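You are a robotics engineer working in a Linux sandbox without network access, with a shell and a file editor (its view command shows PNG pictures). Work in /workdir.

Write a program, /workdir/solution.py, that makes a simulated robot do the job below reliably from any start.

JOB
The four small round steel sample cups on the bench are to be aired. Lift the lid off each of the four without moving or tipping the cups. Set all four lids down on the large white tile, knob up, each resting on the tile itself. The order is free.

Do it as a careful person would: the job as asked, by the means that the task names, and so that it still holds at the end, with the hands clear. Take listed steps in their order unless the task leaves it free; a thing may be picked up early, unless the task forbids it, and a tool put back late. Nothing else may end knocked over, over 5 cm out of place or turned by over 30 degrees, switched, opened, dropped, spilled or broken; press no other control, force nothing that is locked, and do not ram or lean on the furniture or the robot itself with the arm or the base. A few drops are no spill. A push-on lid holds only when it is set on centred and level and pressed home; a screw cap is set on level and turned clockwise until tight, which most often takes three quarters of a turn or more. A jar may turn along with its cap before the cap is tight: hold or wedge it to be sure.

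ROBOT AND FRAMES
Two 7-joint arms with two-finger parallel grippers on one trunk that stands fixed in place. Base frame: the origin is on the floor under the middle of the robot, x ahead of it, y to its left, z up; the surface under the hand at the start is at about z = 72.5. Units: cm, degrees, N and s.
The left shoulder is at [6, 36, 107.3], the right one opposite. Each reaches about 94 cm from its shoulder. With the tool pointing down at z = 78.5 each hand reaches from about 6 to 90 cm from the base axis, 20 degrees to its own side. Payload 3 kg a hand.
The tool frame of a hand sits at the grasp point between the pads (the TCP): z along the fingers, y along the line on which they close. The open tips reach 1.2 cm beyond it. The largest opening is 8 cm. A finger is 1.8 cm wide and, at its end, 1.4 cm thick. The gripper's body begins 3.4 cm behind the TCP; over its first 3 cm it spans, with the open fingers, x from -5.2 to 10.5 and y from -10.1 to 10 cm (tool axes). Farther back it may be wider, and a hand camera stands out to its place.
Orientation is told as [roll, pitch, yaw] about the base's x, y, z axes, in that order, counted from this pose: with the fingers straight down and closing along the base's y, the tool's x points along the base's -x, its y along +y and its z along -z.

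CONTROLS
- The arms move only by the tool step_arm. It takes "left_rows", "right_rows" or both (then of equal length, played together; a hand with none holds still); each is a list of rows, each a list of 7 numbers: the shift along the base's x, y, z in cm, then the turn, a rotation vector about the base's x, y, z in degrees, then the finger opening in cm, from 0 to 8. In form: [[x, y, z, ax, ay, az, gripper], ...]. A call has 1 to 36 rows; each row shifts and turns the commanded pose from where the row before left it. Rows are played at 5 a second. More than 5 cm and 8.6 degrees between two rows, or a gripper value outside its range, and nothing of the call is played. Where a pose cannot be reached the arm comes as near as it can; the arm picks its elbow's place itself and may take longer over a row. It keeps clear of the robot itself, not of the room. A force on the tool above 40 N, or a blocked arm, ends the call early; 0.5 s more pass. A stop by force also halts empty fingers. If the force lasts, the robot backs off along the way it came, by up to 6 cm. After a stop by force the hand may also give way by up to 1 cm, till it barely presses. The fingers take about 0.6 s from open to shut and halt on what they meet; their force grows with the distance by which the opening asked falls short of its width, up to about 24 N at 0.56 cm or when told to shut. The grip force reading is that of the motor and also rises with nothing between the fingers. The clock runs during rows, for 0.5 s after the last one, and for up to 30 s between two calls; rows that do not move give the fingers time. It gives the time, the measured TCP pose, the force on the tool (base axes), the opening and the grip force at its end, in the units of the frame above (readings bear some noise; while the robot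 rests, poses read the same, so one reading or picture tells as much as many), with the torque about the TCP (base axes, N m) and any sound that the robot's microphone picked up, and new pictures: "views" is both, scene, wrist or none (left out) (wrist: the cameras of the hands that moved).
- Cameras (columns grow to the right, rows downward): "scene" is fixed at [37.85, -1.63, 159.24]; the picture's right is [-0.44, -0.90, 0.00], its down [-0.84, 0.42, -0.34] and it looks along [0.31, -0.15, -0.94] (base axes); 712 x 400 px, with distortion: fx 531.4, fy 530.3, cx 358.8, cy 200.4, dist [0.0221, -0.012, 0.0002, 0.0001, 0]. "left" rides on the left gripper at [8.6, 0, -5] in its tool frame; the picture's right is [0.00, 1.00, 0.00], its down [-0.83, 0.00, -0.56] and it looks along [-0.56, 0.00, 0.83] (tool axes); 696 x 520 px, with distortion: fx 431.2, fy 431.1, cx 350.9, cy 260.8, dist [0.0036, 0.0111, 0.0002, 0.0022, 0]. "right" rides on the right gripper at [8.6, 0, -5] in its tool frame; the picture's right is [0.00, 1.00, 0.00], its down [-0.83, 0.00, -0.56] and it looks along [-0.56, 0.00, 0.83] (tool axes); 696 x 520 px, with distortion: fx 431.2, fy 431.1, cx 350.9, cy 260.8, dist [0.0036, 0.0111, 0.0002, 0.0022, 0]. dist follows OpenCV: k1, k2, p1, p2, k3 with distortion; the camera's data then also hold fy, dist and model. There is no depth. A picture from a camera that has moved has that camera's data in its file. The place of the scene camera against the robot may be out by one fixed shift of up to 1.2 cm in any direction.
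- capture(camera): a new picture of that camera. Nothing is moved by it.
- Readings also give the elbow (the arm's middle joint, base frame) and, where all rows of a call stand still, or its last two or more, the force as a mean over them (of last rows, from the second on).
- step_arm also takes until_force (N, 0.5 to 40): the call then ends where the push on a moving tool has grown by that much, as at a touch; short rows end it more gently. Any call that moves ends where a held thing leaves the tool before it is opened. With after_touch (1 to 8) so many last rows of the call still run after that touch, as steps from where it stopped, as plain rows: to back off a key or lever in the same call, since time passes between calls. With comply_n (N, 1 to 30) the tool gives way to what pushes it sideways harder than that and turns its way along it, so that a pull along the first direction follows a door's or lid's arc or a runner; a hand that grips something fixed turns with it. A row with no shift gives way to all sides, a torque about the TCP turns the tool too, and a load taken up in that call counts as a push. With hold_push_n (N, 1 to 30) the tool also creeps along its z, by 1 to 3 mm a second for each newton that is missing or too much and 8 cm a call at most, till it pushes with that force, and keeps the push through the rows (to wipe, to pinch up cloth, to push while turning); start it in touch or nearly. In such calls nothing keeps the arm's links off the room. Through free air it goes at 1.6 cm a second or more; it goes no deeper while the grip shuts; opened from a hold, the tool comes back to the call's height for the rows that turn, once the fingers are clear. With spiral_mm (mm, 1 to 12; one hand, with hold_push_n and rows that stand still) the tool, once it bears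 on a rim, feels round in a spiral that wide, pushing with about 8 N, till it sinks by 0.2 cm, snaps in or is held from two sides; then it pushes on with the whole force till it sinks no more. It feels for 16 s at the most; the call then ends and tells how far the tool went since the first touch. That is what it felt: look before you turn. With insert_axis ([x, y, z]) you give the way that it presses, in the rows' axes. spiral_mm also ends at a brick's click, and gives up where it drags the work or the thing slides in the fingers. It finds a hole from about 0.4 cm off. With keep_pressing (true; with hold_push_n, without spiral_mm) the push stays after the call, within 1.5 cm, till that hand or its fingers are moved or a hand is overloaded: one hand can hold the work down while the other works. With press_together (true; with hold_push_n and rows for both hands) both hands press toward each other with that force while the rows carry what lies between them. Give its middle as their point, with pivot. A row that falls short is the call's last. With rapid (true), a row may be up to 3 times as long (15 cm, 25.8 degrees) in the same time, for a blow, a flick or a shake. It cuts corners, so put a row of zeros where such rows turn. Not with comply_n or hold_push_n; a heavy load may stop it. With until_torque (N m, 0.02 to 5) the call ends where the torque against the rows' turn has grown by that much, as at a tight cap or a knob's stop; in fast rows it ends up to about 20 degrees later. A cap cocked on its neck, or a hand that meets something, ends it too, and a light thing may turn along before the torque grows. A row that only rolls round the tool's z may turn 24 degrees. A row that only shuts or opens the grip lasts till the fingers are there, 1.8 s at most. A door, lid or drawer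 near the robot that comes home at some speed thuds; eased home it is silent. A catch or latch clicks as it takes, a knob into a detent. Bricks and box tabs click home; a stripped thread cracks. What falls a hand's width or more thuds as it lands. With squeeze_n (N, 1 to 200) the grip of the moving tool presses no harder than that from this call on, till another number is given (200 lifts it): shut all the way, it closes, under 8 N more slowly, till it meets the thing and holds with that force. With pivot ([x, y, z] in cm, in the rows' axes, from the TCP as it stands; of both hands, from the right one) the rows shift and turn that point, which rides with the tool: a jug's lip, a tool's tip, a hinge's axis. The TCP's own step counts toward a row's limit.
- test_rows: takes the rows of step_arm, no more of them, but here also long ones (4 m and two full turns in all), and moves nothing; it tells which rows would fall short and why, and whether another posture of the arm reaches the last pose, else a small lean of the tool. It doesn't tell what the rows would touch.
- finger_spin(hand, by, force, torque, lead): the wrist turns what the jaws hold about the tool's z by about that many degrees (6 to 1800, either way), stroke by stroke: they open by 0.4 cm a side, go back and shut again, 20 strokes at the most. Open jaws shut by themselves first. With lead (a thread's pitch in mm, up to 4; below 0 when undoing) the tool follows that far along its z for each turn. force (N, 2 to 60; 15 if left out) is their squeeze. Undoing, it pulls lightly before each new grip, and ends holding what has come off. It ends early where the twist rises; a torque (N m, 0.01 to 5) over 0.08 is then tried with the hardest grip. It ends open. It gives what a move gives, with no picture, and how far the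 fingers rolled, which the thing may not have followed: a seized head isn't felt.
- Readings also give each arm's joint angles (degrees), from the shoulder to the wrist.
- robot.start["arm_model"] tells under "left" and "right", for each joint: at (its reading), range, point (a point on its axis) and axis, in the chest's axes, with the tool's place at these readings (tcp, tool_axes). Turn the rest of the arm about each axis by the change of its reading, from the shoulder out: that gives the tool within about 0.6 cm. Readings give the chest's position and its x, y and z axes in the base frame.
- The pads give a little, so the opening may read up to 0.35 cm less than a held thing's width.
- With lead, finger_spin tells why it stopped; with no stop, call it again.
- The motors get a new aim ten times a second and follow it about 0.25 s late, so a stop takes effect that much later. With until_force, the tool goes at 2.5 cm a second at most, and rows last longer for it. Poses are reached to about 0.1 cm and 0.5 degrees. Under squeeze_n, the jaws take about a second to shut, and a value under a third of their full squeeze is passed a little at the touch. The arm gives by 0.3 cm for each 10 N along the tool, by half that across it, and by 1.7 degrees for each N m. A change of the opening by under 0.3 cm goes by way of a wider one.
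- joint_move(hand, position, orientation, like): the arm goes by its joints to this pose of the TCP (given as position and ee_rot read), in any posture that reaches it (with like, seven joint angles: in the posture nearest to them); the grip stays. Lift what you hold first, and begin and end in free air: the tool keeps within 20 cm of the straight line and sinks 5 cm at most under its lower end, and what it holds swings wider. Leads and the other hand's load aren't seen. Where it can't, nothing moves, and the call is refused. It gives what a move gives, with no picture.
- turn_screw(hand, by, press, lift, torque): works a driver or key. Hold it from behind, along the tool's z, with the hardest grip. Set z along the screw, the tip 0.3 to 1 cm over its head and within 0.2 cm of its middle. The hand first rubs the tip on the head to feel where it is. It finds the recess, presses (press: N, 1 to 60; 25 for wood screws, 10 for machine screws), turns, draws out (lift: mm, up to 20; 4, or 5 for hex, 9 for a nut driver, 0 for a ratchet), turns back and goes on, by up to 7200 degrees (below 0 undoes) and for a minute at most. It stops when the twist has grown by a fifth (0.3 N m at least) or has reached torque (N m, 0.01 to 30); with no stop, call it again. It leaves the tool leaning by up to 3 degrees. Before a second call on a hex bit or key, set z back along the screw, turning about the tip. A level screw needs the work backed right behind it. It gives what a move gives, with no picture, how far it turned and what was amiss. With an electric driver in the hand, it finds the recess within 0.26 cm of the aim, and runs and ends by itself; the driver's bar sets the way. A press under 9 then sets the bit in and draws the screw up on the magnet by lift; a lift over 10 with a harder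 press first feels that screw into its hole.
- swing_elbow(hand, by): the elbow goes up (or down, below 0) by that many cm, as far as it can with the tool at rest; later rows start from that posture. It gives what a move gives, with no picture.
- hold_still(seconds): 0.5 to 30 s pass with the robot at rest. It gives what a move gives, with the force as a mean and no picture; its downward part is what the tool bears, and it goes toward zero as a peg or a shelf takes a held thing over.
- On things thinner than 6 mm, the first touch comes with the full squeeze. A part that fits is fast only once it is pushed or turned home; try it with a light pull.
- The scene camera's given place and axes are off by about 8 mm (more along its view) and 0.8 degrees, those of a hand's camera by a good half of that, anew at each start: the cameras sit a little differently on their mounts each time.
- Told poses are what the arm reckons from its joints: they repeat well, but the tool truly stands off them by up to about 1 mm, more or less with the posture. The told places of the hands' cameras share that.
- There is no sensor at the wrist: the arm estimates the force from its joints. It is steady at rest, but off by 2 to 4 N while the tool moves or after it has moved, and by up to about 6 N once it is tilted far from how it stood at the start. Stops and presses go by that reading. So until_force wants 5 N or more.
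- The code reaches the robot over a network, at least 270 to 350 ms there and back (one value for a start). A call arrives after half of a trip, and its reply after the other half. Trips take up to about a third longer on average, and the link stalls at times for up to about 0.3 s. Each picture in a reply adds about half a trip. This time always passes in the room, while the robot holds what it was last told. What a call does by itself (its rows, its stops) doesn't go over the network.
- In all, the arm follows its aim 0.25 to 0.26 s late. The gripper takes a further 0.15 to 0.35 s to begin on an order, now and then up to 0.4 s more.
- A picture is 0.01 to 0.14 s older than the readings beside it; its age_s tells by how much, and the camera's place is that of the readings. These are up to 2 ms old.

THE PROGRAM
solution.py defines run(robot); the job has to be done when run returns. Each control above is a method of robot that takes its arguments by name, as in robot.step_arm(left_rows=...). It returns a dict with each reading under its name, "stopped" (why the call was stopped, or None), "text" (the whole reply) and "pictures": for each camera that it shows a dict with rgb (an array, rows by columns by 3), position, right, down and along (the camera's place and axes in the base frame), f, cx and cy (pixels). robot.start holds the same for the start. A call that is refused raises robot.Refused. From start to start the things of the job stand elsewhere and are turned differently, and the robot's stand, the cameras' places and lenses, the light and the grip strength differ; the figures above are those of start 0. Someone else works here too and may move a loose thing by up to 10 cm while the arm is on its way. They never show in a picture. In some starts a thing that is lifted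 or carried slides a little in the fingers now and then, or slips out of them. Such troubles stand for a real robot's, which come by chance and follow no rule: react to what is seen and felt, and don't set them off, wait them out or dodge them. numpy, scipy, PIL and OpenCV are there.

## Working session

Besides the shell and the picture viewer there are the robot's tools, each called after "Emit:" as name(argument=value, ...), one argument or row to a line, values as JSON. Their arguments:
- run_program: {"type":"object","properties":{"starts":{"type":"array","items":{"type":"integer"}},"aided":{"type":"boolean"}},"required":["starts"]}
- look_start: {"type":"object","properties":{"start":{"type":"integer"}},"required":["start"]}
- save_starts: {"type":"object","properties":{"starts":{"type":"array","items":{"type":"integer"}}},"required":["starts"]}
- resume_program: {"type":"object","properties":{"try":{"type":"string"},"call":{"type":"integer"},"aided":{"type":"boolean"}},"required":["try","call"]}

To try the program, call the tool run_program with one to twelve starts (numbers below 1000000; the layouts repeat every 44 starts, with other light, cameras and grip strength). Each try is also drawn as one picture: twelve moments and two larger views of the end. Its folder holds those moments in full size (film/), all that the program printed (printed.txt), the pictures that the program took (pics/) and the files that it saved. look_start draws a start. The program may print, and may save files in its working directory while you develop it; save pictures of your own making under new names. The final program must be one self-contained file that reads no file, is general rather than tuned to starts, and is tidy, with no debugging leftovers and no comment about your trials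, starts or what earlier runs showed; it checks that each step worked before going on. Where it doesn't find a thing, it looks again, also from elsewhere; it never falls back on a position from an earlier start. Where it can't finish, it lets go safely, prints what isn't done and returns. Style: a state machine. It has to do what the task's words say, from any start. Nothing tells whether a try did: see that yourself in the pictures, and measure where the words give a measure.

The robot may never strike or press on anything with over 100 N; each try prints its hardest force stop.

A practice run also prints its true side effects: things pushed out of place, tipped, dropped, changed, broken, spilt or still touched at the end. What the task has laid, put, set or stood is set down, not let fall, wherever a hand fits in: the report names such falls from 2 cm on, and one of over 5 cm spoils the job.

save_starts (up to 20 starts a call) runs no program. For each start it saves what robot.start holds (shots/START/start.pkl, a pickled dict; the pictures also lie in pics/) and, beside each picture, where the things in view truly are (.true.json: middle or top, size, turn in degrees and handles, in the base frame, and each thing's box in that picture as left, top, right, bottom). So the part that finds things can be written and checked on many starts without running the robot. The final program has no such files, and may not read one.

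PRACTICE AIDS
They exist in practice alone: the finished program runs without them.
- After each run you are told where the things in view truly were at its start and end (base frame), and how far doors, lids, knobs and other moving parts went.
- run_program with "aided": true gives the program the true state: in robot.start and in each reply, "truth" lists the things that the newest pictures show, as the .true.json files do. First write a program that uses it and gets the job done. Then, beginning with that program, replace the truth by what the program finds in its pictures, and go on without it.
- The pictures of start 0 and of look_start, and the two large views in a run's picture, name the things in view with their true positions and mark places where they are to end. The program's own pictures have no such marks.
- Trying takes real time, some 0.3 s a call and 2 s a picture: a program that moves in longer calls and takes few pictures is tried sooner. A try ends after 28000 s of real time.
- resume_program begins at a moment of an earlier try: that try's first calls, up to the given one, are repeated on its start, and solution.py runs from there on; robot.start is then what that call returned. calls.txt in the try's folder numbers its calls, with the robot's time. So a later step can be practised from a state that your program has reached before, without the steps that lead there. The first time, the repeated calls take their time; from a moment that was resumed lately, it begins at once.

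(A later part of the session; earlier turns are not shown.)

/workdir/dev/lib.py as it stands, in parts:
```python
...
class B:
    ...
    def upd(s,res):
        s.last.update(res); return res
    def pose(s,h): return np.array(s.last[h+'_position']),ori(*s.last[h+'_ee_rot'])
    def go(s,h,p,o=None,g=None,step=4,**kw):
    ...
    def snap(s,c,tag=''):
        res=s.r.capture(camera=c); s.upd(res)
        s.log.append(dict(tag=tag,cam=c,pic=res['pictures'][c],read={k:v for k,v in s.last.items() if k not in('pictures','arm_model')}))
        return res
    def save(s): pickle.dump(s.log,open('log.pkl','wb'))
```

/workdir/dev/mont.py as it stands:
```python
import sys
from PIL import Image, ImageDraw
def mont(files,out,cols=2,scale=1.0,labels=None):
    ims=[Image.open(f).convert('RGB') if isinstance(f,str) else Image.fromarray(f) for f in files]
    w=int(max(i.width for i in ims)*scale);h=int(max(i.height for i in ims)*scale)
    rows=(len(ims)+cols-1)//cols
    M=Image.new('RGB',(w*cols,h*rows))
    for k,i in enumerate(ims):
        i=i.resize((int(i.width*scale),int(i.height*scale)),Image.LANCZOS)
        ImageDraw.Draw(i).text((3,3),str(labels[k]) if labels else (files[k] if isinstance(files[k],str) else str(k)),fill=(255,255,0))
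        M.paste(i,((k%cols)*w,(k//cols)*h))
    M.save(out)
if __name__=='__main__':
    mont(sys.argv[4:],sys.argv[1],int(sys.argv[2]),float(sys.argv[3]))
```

View /workdir/dev/m1.png

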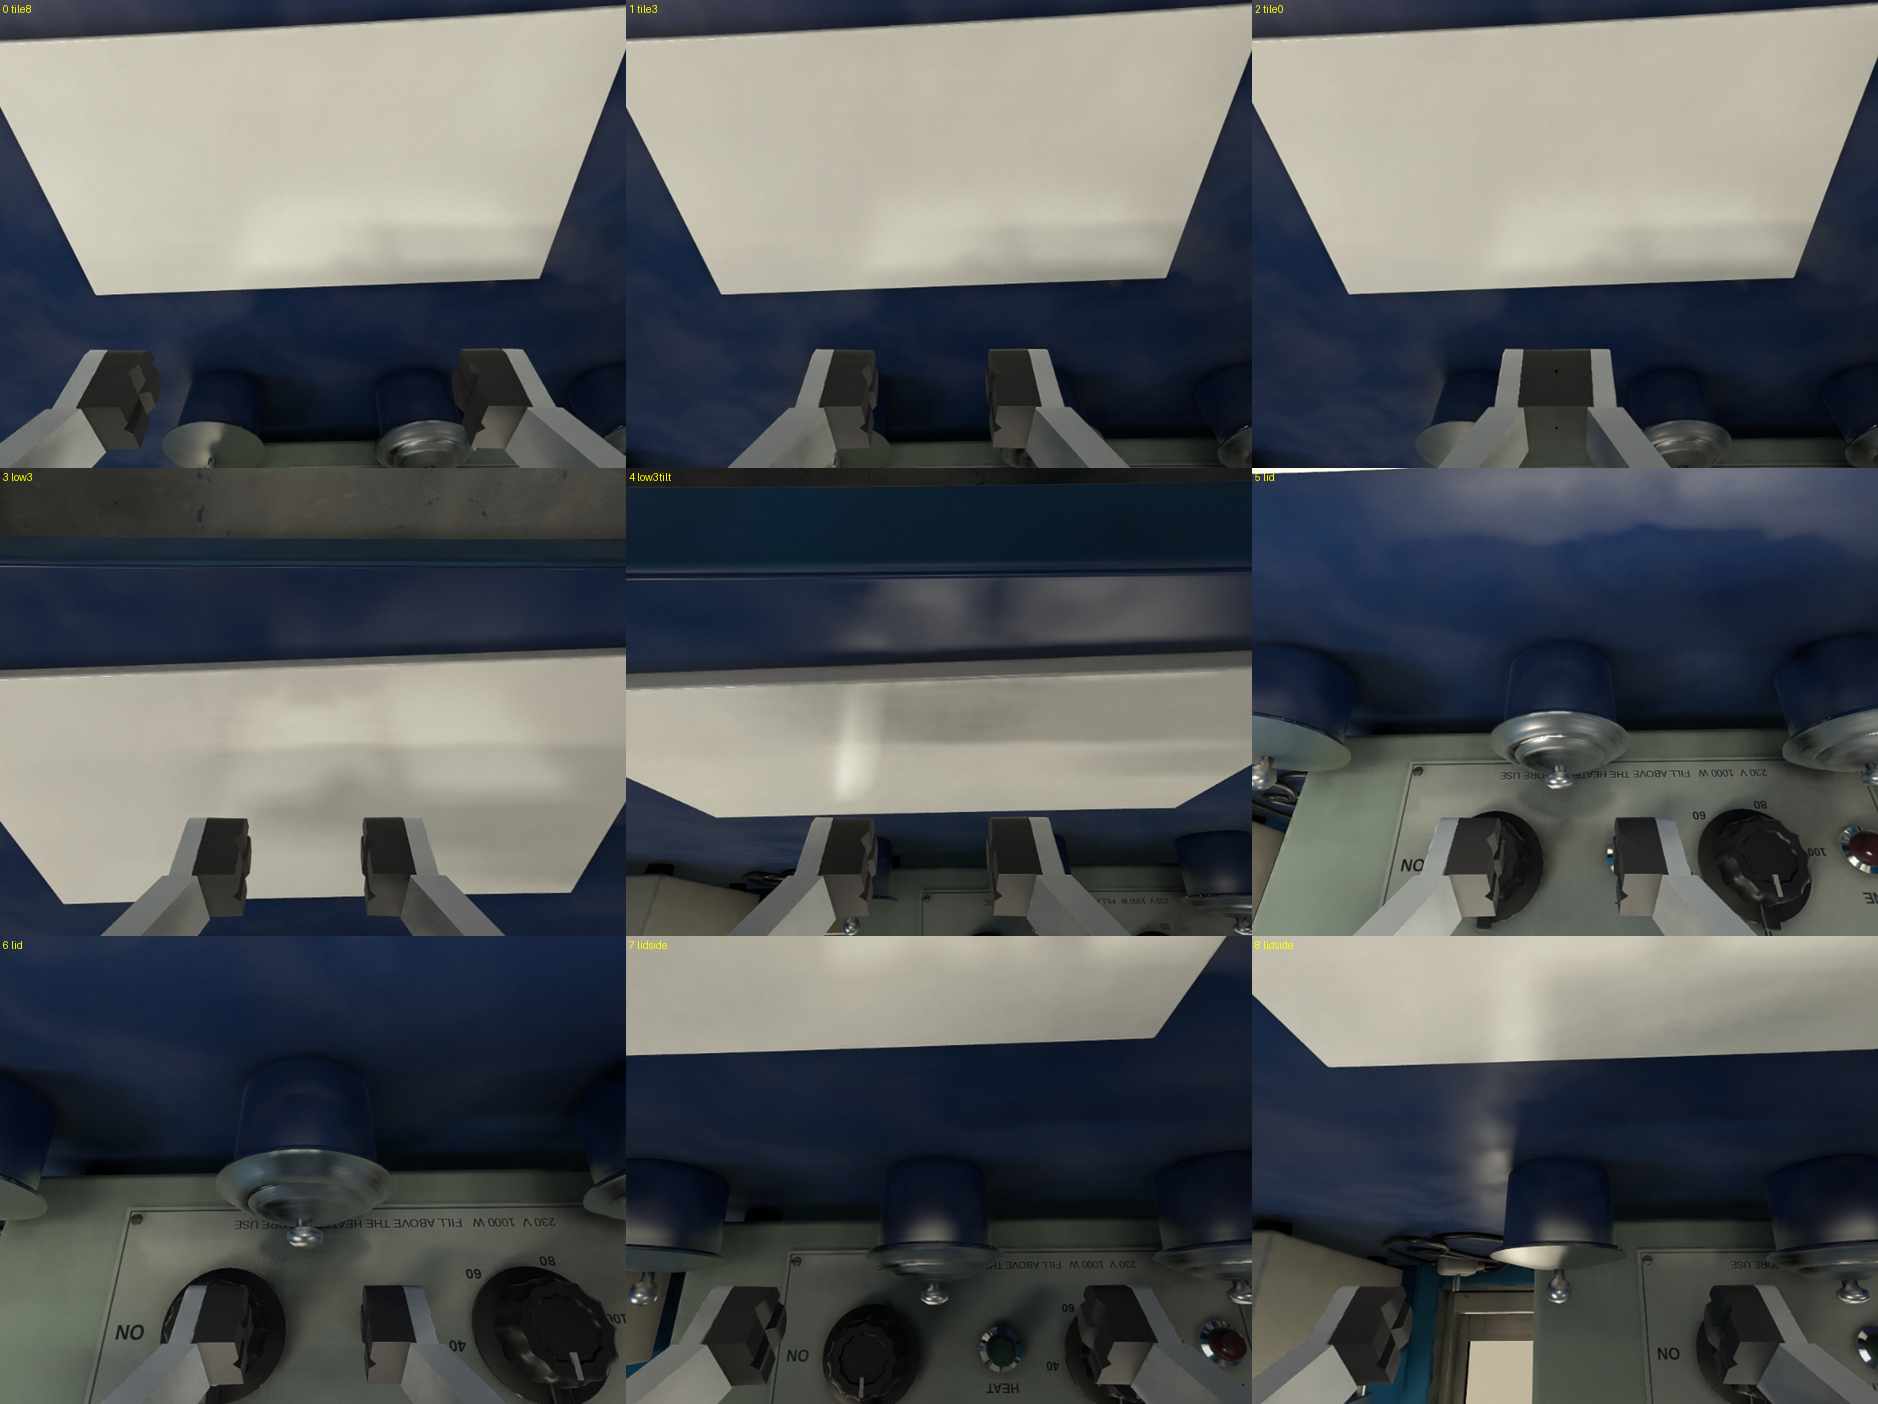

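View /workdir/dev/m2.png

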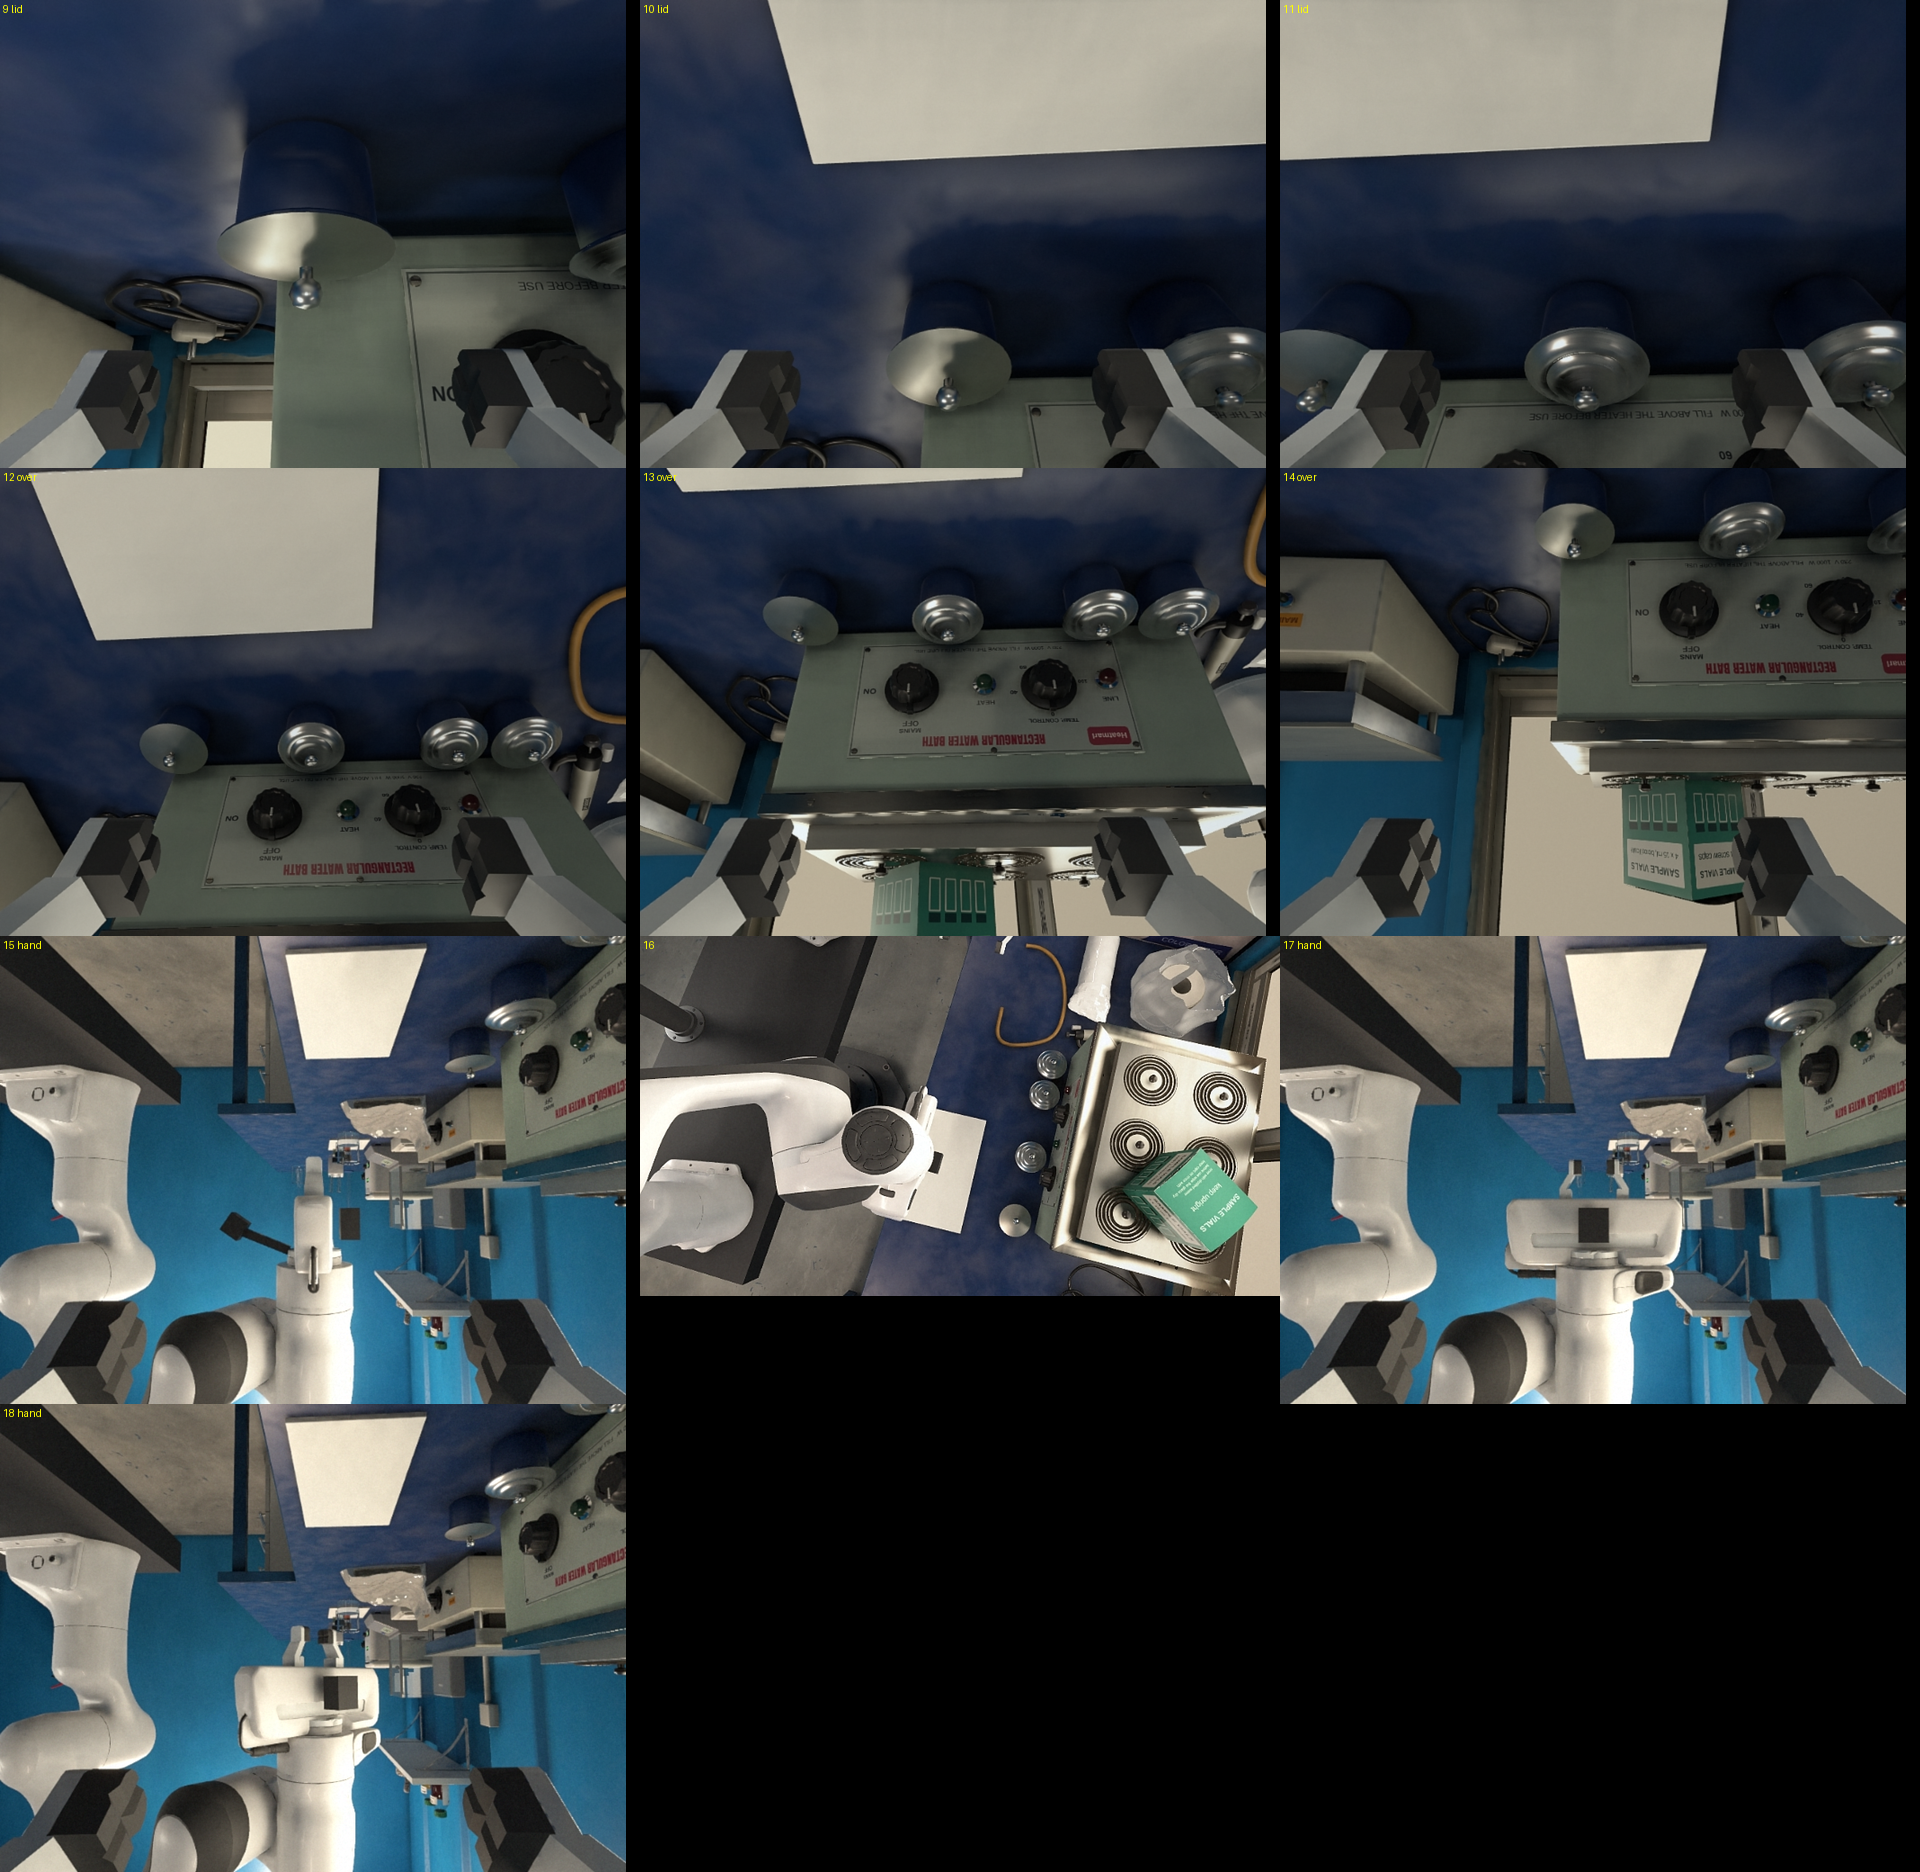

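```bash
cd /workdir; cat > dev/cam.py <<'E'
import numpy as np,cv2
class Cam:
    def __init__(s,p):
        s.rgb=p['rgb'];s.pos=np.array(p['position'],float);s.R=np.array([p['right'],p['down'],p['along']],float)
        s.K=np.array([[p['f'],0,p['cx']],[0,p.get('fy',p['f']),p['cy']],[0,0,1]]);s.d=np.array(p.get('dist',[0]*5),float)
    def proj(s,P):
        P=np.asarray(P,float);q=(P.reshape(-1,3)-s.pos)@s.R.T
        x=q[:,0]/q[:,2];y=q[:,1]/q[:,2];r=x*x+y*y;k1,k2,p1,p2,k3=s.d
        f=1+k1*r+k2*r*r
        xd=x*f+2*p1*x*y+p2*(r+2*x*x);yd=y*f+p1*(r+2*y*y)+2*p2*x*y
        return np.stack([xd*s.K[0,0]+s.K[0,2],yd*s.K[1,1]+s.K[1,2]],1).reshape(P.shape[:-1]+(2,))
    def ray(s,uv):
        n=cv2.undistortPoints(np.array(uv,float).reshape(-1,1,2),s.K,s.d).reshape(-1,2)
        return np.c_[n,np.ones(len(n))]@s.R
    def plane(s,o,u,v,ur,vr,res,grid=1):
        a=np.arange(ur[0],ur[1],res);b=np.arange(vr[1],vr[0],-res)
        P=np.array(o)+a[None,:,None]*np.array(u)+b[:,None,None]*np.array(v)
        m=s.proj(P).astype(np.float32)
        im=cv2.remap(s.rgb,m[...,0],m[...,1],cv2.INTER_CUBIC)
        im=(255*(im/255.)**0.7).astype(np.uint8)
        for g in np.arange(np.ceil(ur[0]),ur[1],grid):
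            x=int((g-ur[0])/res);im[::4,x]=(255,0,0);cv2.putText(im,f'{g:g}',(x,10),0,0.35,(255,255,0))
        for g in np.arange(np.floor(vr[1]),vr[0],-grid):
            y=int((vr[1]-g)/res);im[y,::4]=(255,0,0);cv2.putText(im,f'{g:g}',(0,y),0,0.35,(255,255,0))
        return im
E
python - <<'E'
import sys,pickle; sys.path.insert(0,'dev')
from mont import mont
from cam import *
L=pickle.load(open('runs/004_start2/log.pkl','rb'))
C=[Cam(l['pic']) for l in L]
a=C[7].plane([66.4,-7.9,0],[0,1,0],[0,0,1],(-4,4),(72,80),0.01)
b=C[8].plane([66.5,-21.3,0],[0,1,0],[0,0,1],(-4,4),(72,80),0.01)
c=C[15].plane([45,-15,92.06],[1,0,0],[0,0,1],(-16,12),(-3,25),0.035)
d=C[15].plane([0,-11.4,0],[1,0,0],[0,0,1],(56,80),(72,96),0.03)
mont([a,b,c,d],'dev/m1.png',2,1)
E
```

```text
(no output)
```

View /workdir/dev/m1.png

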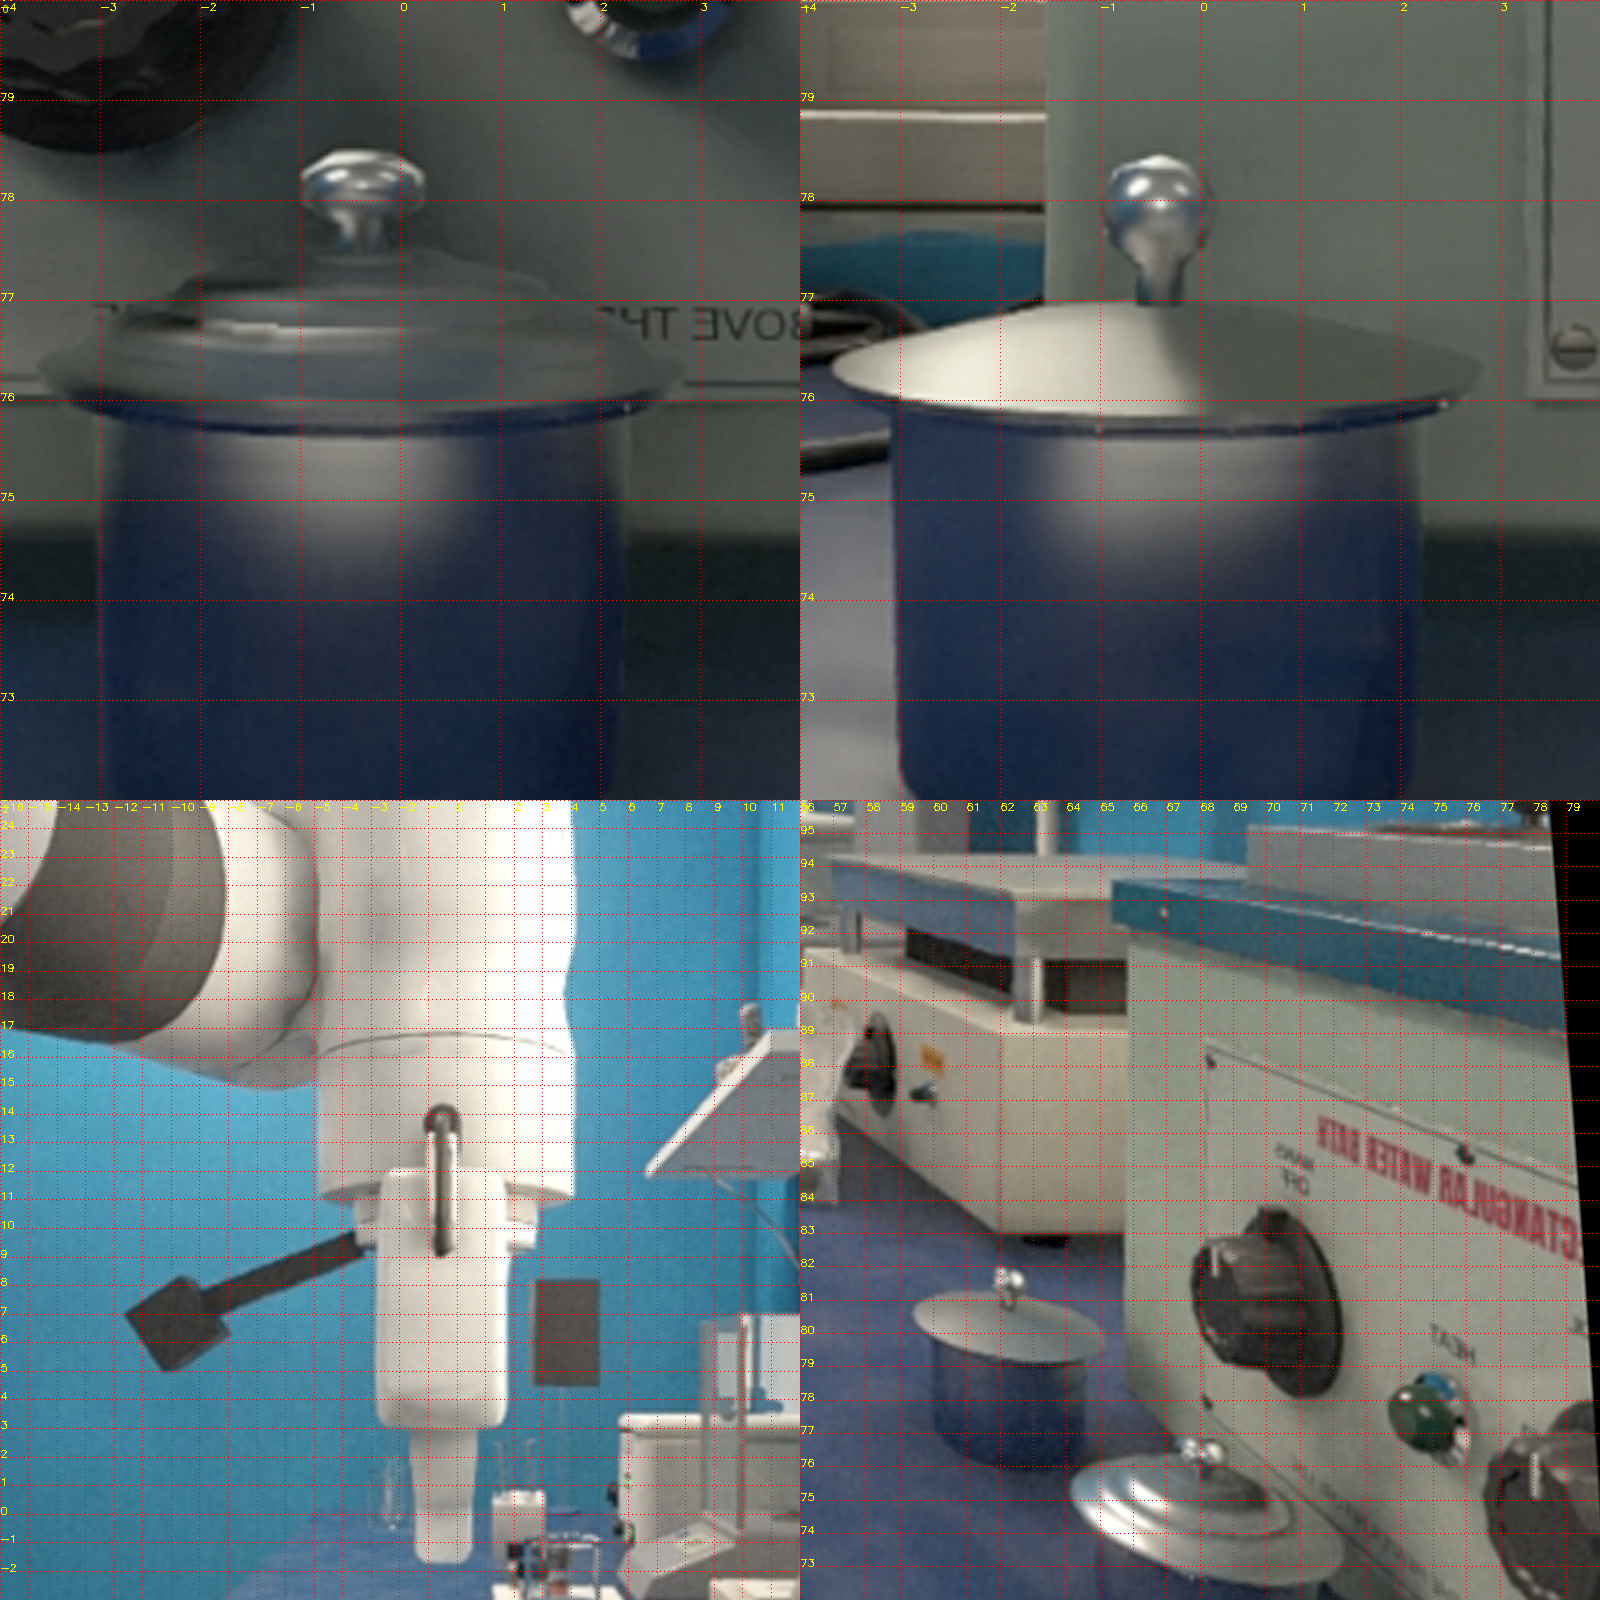

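```bash
cd /workdir; cat dev/lib.py > solution.py; cat > dev/aided.py <<'E'
def run(robot):
    b=B(robot)
    prev={}
    def things(k): return [t for t in b.last['truth'] if k in t['name']]
    def watch(tag):
        cur=sorted((t['name'][:12],tuple(t['centre']),t['yaw'],t['tilt']) for t in b.last['truth'] if 'cup' in t['name'] or 'tile' in t['name'])
        new=[c for c in cur if c not in prev]
        for c in new: prev[c]=1
        if new: print('   TRUTH',tag,b.last['time_s'],new)
    def go(*a,**k):
        r=b.go(*a,**k); watch(''); 
        for key in r:
            if 'sound' in key or 'heard' in key: print('   SOUND',key,r[key])
        if r['stopped']: print(r['text'])
        return r
    def grip(h,g,**k):
        b.grip[h]=g; r=b.upd(robot.step_arm(**{h+'_rows':[[0]*6+[g]]},**k)); print('grip',r[h+'_position'],r[h+'_gripper_width'],r[h+'_gripper_force'],r[h+'_contact_force']); watch('grip')
    watch('start')
    park={'left':[30,52,104],'right':[30,-52,104]}
    for h in park:
        p,_=b.pose(h); go(h,[p[0],p[1],104]); go(h,park[h])
    b.snap('scene','scene0')
    L=np.array(sorted([t['centre'] for t in things('cup lid')],key=lambda c:c[1]))
    d=L[-1]-L[0]; head=np.degrees(np.arctan2(-d[0],d[1])); f=np.array([np.cos(np.radians(head)),np.sin(np.radians(head)),0]); up=np.array([0,0,1.])
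    O=[0,-20,head]
    cur=None
    def dist(h,p): return np.hypot(p[0]-6,p[1]-(36 if h=='left' else -36))
    def slot(i):
        t=things('tile')[0]; a=np.radians(t['yaw']); u=np.array([np.cos(a),np.sin(a),0]); u*=np.sign(u@d); v=np.cross(u,up)
        return np.array(t['centre'])+u*(-8.4+5.6*i)+v*2.5*(-1)**i
    def over(h):
        c=(L.mean(0)+np.array(things('tile')[0]['centre']))/2-f*8; c[2]=103
        go(h,c,[0,0,head],8); b.snap(h,'over')
    for i in range(4):
        h='right' if dist('right',L[i])<79 and dist('right',L[0])<79 else 'left'
        if h!=cur:
            if cur: p,_=b.pose(cur); go(cur,[p[0],p[1],104],[0,0,head]); go(cur,park[cur],[0,0,0])
            cur=h; over(h)
        def lid():
            c=np.array(min([t['centre'] for t in things('cup lid') if t['centre'][2]>76],key=lambda c:np.linalg.norm(c-L[i]))); c[2]=78.45; return c
        k=lid(); go(h,k-f*4+up*9,O,3); b.snap(h,'look')
        k=lid(); go(h,k-f*0.5+up*3.5,O,3,until_force=10); b.snap(h,'near')
        k=lid(); tz=f*np.sin(np.radians(20))-up*np.cos(np.radians(20))
        g=k-tz*0.7
        go(h,g+up*.8,O,until_force=6,step=1);go(h,g,O,until_force=6,step=1); b.snap(h,'at')
        grip(h,0); z0=b.pose(h)[0][2]
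        go(h,g+up*1.3,O,step=.5); b.snap(h,'lifted')
        go(h,g+up*1.3-f*7.5,O,step=2)
        s=slot(i)-tz*0.7; s[2]=z0+1.3
        go(h,s,O,step=2); b.snap(h,'above')
        s=slot(i)-tz*0.7; s[2]=z0-2
        go(h,s,O,step=1); s[2]=z0-3.2
        go(h,s,O,step=.5,until_force=6)
        grip(h,3); go(h,s+up*3,O,step=1); go(h,s+up*9-f*4,O); b.snap(h,'placed')
    over(cur); go(cur,park[cur],[0,0,0]); b.snap('scene','scene1'); watch('end')
    b.save()
E
cat dev/aided.py >> solution.py
```

```text
(no output)
```

Emit:
run_program(
  starts=[0],
  aided=true,
)

```text
start 0: the program ran to its end; ended at 131 s after 87 calls; force stops 0; side effects: none; picture: runs/005_start0/film.png
truly, at the start (base frame, cm): domed cup lid middle [70.8, 7.8, 77.6], turned -90.0 degrees; large white tile middle [57.4, -28.1, 72.8], turned -90.0 degrees; domed cup lid middle [70.9, 0.8, 77.6], turned -67.0 degrees; domed cup lid middle [71.4, -12.9, 77.6], turned -21.0 degrees; flat cup lid middle [71.5, -26.3, 77.6], turned 25.0 degrees; steel sample cup middle [71.5, -26.3, 74.6], turned 25.0 degrees; bath mains switch middle [74.9, -16.4, 81.3], turned to 0.0 degrees (shut 0.0, open 90.0); amber rubber tube middle [64.8, 22.1, 72.9]; steel sample cup middle [70.8, 7.8, 74.6], turned -90.0 degrees; bath temperature dial middle [74.5, -3.5, 81.3], turned to 0.0 degrees (shut 0.0, open 260.0); steel sample cup middle [71.4, -12.9, 74.6], turned -21.0 degrees; steel sample cup middle [70.9, 0.8, 74.6], turned -67.0 degrees; knobbed hole cap middle [84.8, 3.2, 95.6], turned -89.0 degrees; pipette plunger middle [72.8, 16.5, 73.8], slid to -0.0 (shut 0.0, open 1.2); wide steel ring middle [84.8, 3.2, 95.0], turned -89.0 degrees; narrow steel ring middle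 [84.8, 3.2, 95.0], turned -89.0 degrees
truly, at the end (base frame, cm): domed cup lid middle [55.0, -19.7, 74.3], turned -95.0 degrees; large white tile middle [57.4, -28.1, 72.8], turned -90.0 degrees; domed cup lid middle [60.1, -25.3, 74.3], turned -69.0 degrees; domed cup lid middle [55.0, -30.8, 74.3], turned -22.0 degrees; flat cup lid middle [59.9, -36.5, 74.3], turned 25.0 degrees
truly, parts that move: bath mains switch turns from 0 (shut) to 90 (open) degrees: 0 at the start, 0 to 0 on the way, 0 at the end; bath temperature dial turns from 0 (shut) to 260 (open) degrees: 0 at the start, 0 to 0 on the way, 0 at the end; pipette plunger slides from 0 (shut) to 12 (open) mm: -0 at the start, -0 to -0 on the way, -0 at the end; hot plate dial turns from 0 (shut) to 270 (open) degrees: 0 at the start, 0 to 0 on the way, 0 at the end
84)] -> [55.61, -25.26, 85.0] [0.2, -20.4, 1.3] [0.7, -0.4, -1.3] 3.04 0.1 None
go right [66.8   7.72 87.45] [0, -20, np.float64(1.1759945300179384)] -> [66.88, 7.53, 87.45] [0.1, -20.0, 1.1] [0.0, -0.2, 0.6] 3.04 0.1 None
go right [70.3   7.79 81.95] [0, -20, np.float64(1.1759945300179384)] -> [70.22, 7.94, 81.98] [0.1, -20.0, 1.2] [0.2, -0.4, 0.8] 3.04 0.1 None
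go right [70.56  7.8  79.91] [0, -20, np.float64(1.1759945300179384)] -> [70.54, 7.7, 79.8] [-0.3, -19.8, 0.8] [-0.2, 0.7, 1.4] 3.04 0.1 None
go right [70.56  7.8  79.11] [0, -20, np.float64(1.1759945300179384)] -> [70.55, 7.86, 79.21] [0.1, -20.1, 1.2] [0.4, 0.6, 1.6] 3.04 0.0 None
grip [70.55, 7.86, 79.26] 1.1 24.0 [0.1, 1.7, 3.0]
   TRUTH grip 109.1 [('domed cup li', (70.9, 7.9, 77.6), -91.0, 0)]
go right [70.56  7.8  80.41] [0, -20, np.float64(1.1759945300179384)] -> [70.58, 7.8, 80.37] [0.2, -20.1, 1.1] [0.5, -0.3, -0.5] 1.1 23.6 None
   TRUTH  110.5 [('domed cup li', (70.9, 7.8, 78.7), -91.0, 0)]
go right [63.06  7.64 80.41] [0, -20, np.float64(1.1759945300179384)] -> [63.12, 7.54, 80.36] [-0.1, -20.0, 1.2] [0.6, 0.8, 0.3] 1.1 24.1 None
   TRUTH  112.7 [('domed cup li', (63.4, 7.6, 78.7), -91.0, 0)]
go right [ 54.66 -19.7   80.56] [0, -20, np.float64(1.1759945300179384)] -> [54.64, -19.62, 80.56] [-0.1, -20.1, 1.3] [0.8, 0.6, 0.3] 1.08 23.6 None
   TRUTH  116.5 [('domed cup li', (55.0, -19.6, 78.9), -95.0, 0)]
go right [ 54.66 -19.7   77.26] [0, -20, np.float64(1.1759945300179384)] -> [54.71, -19.7, 77.21] [-0.1, -20.0, 1.2] [-0.1, 0.0, 0.7] 1.08 24.2 None
   TRUTH  118.7 [('domed cup li', (55.1, -19.7, 75.5), -95.0, 0)]
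go right [ 54.66 -19.7   76.06] [0, -20, np.float64(1.1759945300179384)] -> [54.67, -19.73, 76.08] [-0.1, -20.0, 1.3] [1.5, -0.2, 1.1] 1.08 23.9 None
   TRUTH  120.1 [('domed cup li', (55.0, -19.7, 74.4), -95.0, 0)]
grip [54.64, -19.72, 76.12] 2.99 0.2 [1.3, -0.5, 0.8]
   TRUTH grip 121.6 [('domed cup li', (55.0, -19.7, 74.3), -95.0, 0)]
go right [ 54.66 -19.7   79.06] [0, -20, np.float64(1.1759945300179384)] -> [54.6, -19.73, 79.01] [-0.2, -20.0, 1.3] [0.4, 0.3, 0.2] 2.99 0.1 None
go right [ 50.66 -19.79  85.06] [0, -20, np.float64(1.1759945300179384)] -> [50.73, -19.71, 85.06] [0.4, -20.3, 1.1] [0.5, 0.6, 0.8] 2.99 0.1 None
go right [ 56.28 -18.04 103.  ] [0, 0, np.float64(1.1759945300179384)] -> [56.22, -18.06, 103.09] [-0.3, 0.0, 1.3] [-0.9, 2.1, 0.2] 7.96 0.0 None
go right [ 30 -52 104] [0, 0, 0] -> [30.04, -52.15, 103.83] [0.3, 0.2, -0.1] [1.8, 0.6, 0.8] 7.96 0.1 None
```

```bash
cd /workdir; cat > dev/showlog.py <<'E'
import sys,pickle; sys.path.insert(0,'/workdir/dev')
from mont import mont
L=pickle.load(open(sys.argv[1]+'/log.pkl','rb'))
idx=[int(a) for a in sys.argv[4:]] or range(len(L))
mont([L[i]['pic']['rgb'] for i in idx],'/workdir/dev/m1.png',int(sys.argv[2]),float(sys.argv[3]),[f"{i} {L[i]['tag']}" for i in idx])
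E
python dev/showlog.py runs/005_start0 5 0.55; grep -E "grip|TRUTH|SOUND" runs/005_start0/printed.txt | cut -c1-150 | head -40
```

```text
   TRUTH start 0.0 [('domed cup li', (70.8, 7.8, 77.6), -90.0, 0), ('domed cup li', (70.9, 0.8, 77.6), -67.0, 0), ('domed cup li', (71.4, -12.9, 77.6)
grip [71.21, -26.31, 79.14] 1.04 24.0 [0.1, 0.4, 1.3]
   TRUTH  27.1 [('flat cup lid', (71.6, -26.4, 78.9), 25.0, 0)]
   TRUTH  29.4 [('flat cup lid', (64.0, -26.4, 78.9), 25.0, 0)]
   TRUTH  31.4 [('flat cup lid', (60.0, -36.5, 78.8), 25.0, 0)]
   TRUTH  33.6 [('flat cup lid', (59.9, -36.4, 75.6), 25.0, 0)]
   TRUTH  35.0 [('flat cup lid', (59.9, -36.5, 74.4), 25.0, 0)]
grip [59.68, -36.51, 75.98] 3.04 0.1 [0.6, -1.4, 0.6]
   TRUTH grip 36.6 [('flat cup lid', (59.9, -36.5, 74.3), 25.0, 0)]
grip [71.18, -12.87, 79.29] 1.04 23.6 [0.1, -0.2, 2.2]
   TRUTH grip 51.2 [('domed cup li', (71.5, -12.9, 77.6), -22.0, 0)]
   TRUTH  52.7 [('domed cup li', (71.5, -13.0, 78.5), -21.0, 0)]
   TRUTH  54.8 [('domed cup li', (63.9, -13.0, 78.7), -21.0, 0)]
   TRUTH  57.8 [('domed cup li', (54.9, -30.9, 78.9), -21.0, 0)]
   TRUTH  60.0 [('domed cup li', (54.9, -31.0, 75.6), -21.0, 0)]
   TRUTH  61.5 [('domed cup li', (55.0, -30.8, 74.4), -22.0, 0)]
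grip [54.68, -30.86, 76.09] 3.04 0.0 [0.5, -0.5, 1.5]
   TRUTH grip 63.0 [('domed cup li', (55.0, -30.8, 74.3), -22.0, 0)]
grip [70.69, 0.89, 79.26] 1.04 24.1 [-0.2, 0.9, 4.4]
   TRUTH grip 80.1 [('domed cup li', (71.0, 0.9, 77.6), -69.0, 0), ('steel sample', (70.9, 0.8, 74.6), -68.0, 0)]
   TRUTH  81.6 [('domed cup li', (71.0, 0.7, 78.6), -69.0, 1)]
   TRUTH  83.8 [('domed cup li', (63.6, 0.6, 78.7), -69.0, 0)]
   TRUTH  87.5 [('domed cup li', (60.0, -25.2, 78.9), -68.0, 0)]
   TRUTH  89.7 [('domed cup li', (60.0, -25.3, 75.6), -68.0, 0)]
   TRUTH  91.1 [('domed cup li', (60.1, -25.3, 74.4), -69.0, 0)]
grip [59.74, -25.34, 76.08] 3.04 0.1 [1.0, -0.7, 1.4]
   TRUTH grip 92.5 [('domed cup li', (60.1, -25.3, 74.3), -69.0, 0)]
grip [70.55, 7.86, 79.26] 1.1 24.0 [0.1, 1.7, 3.0]
   TRUTH grip 109.1 [('domed cup li', (70.9, 7.9, 77.6), -91.0, 0)]
   TRUTH  110.5 [('domed cup li', (70.9, 7.8, 78.7), -91.0, 0)]
   TRUTH  112.7 [('domed cup li', (63.4, 7.6, 78.7), -91.0, 0)]
   TRUTH  116.5 [('domed cup li', (55.0, -19.6, 78.9), -95.0, 0)]
   TRUTH  118.7 [('domed cup li', (55.1, -19.7, 75.5), -95.0, 0)]
   TRUTH  120.1 [('domed cup li', (55.0, -19.7, 74.4), -95.0, 0)]
grip [54.64, -19.72, 76.12] 2.99 0.2 [1.3, -0.5, 0.8]
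   TRUTH grip 121.6 [('domed cup li', (55.0, -19.7, 74.3), -95.0, 0)]
```

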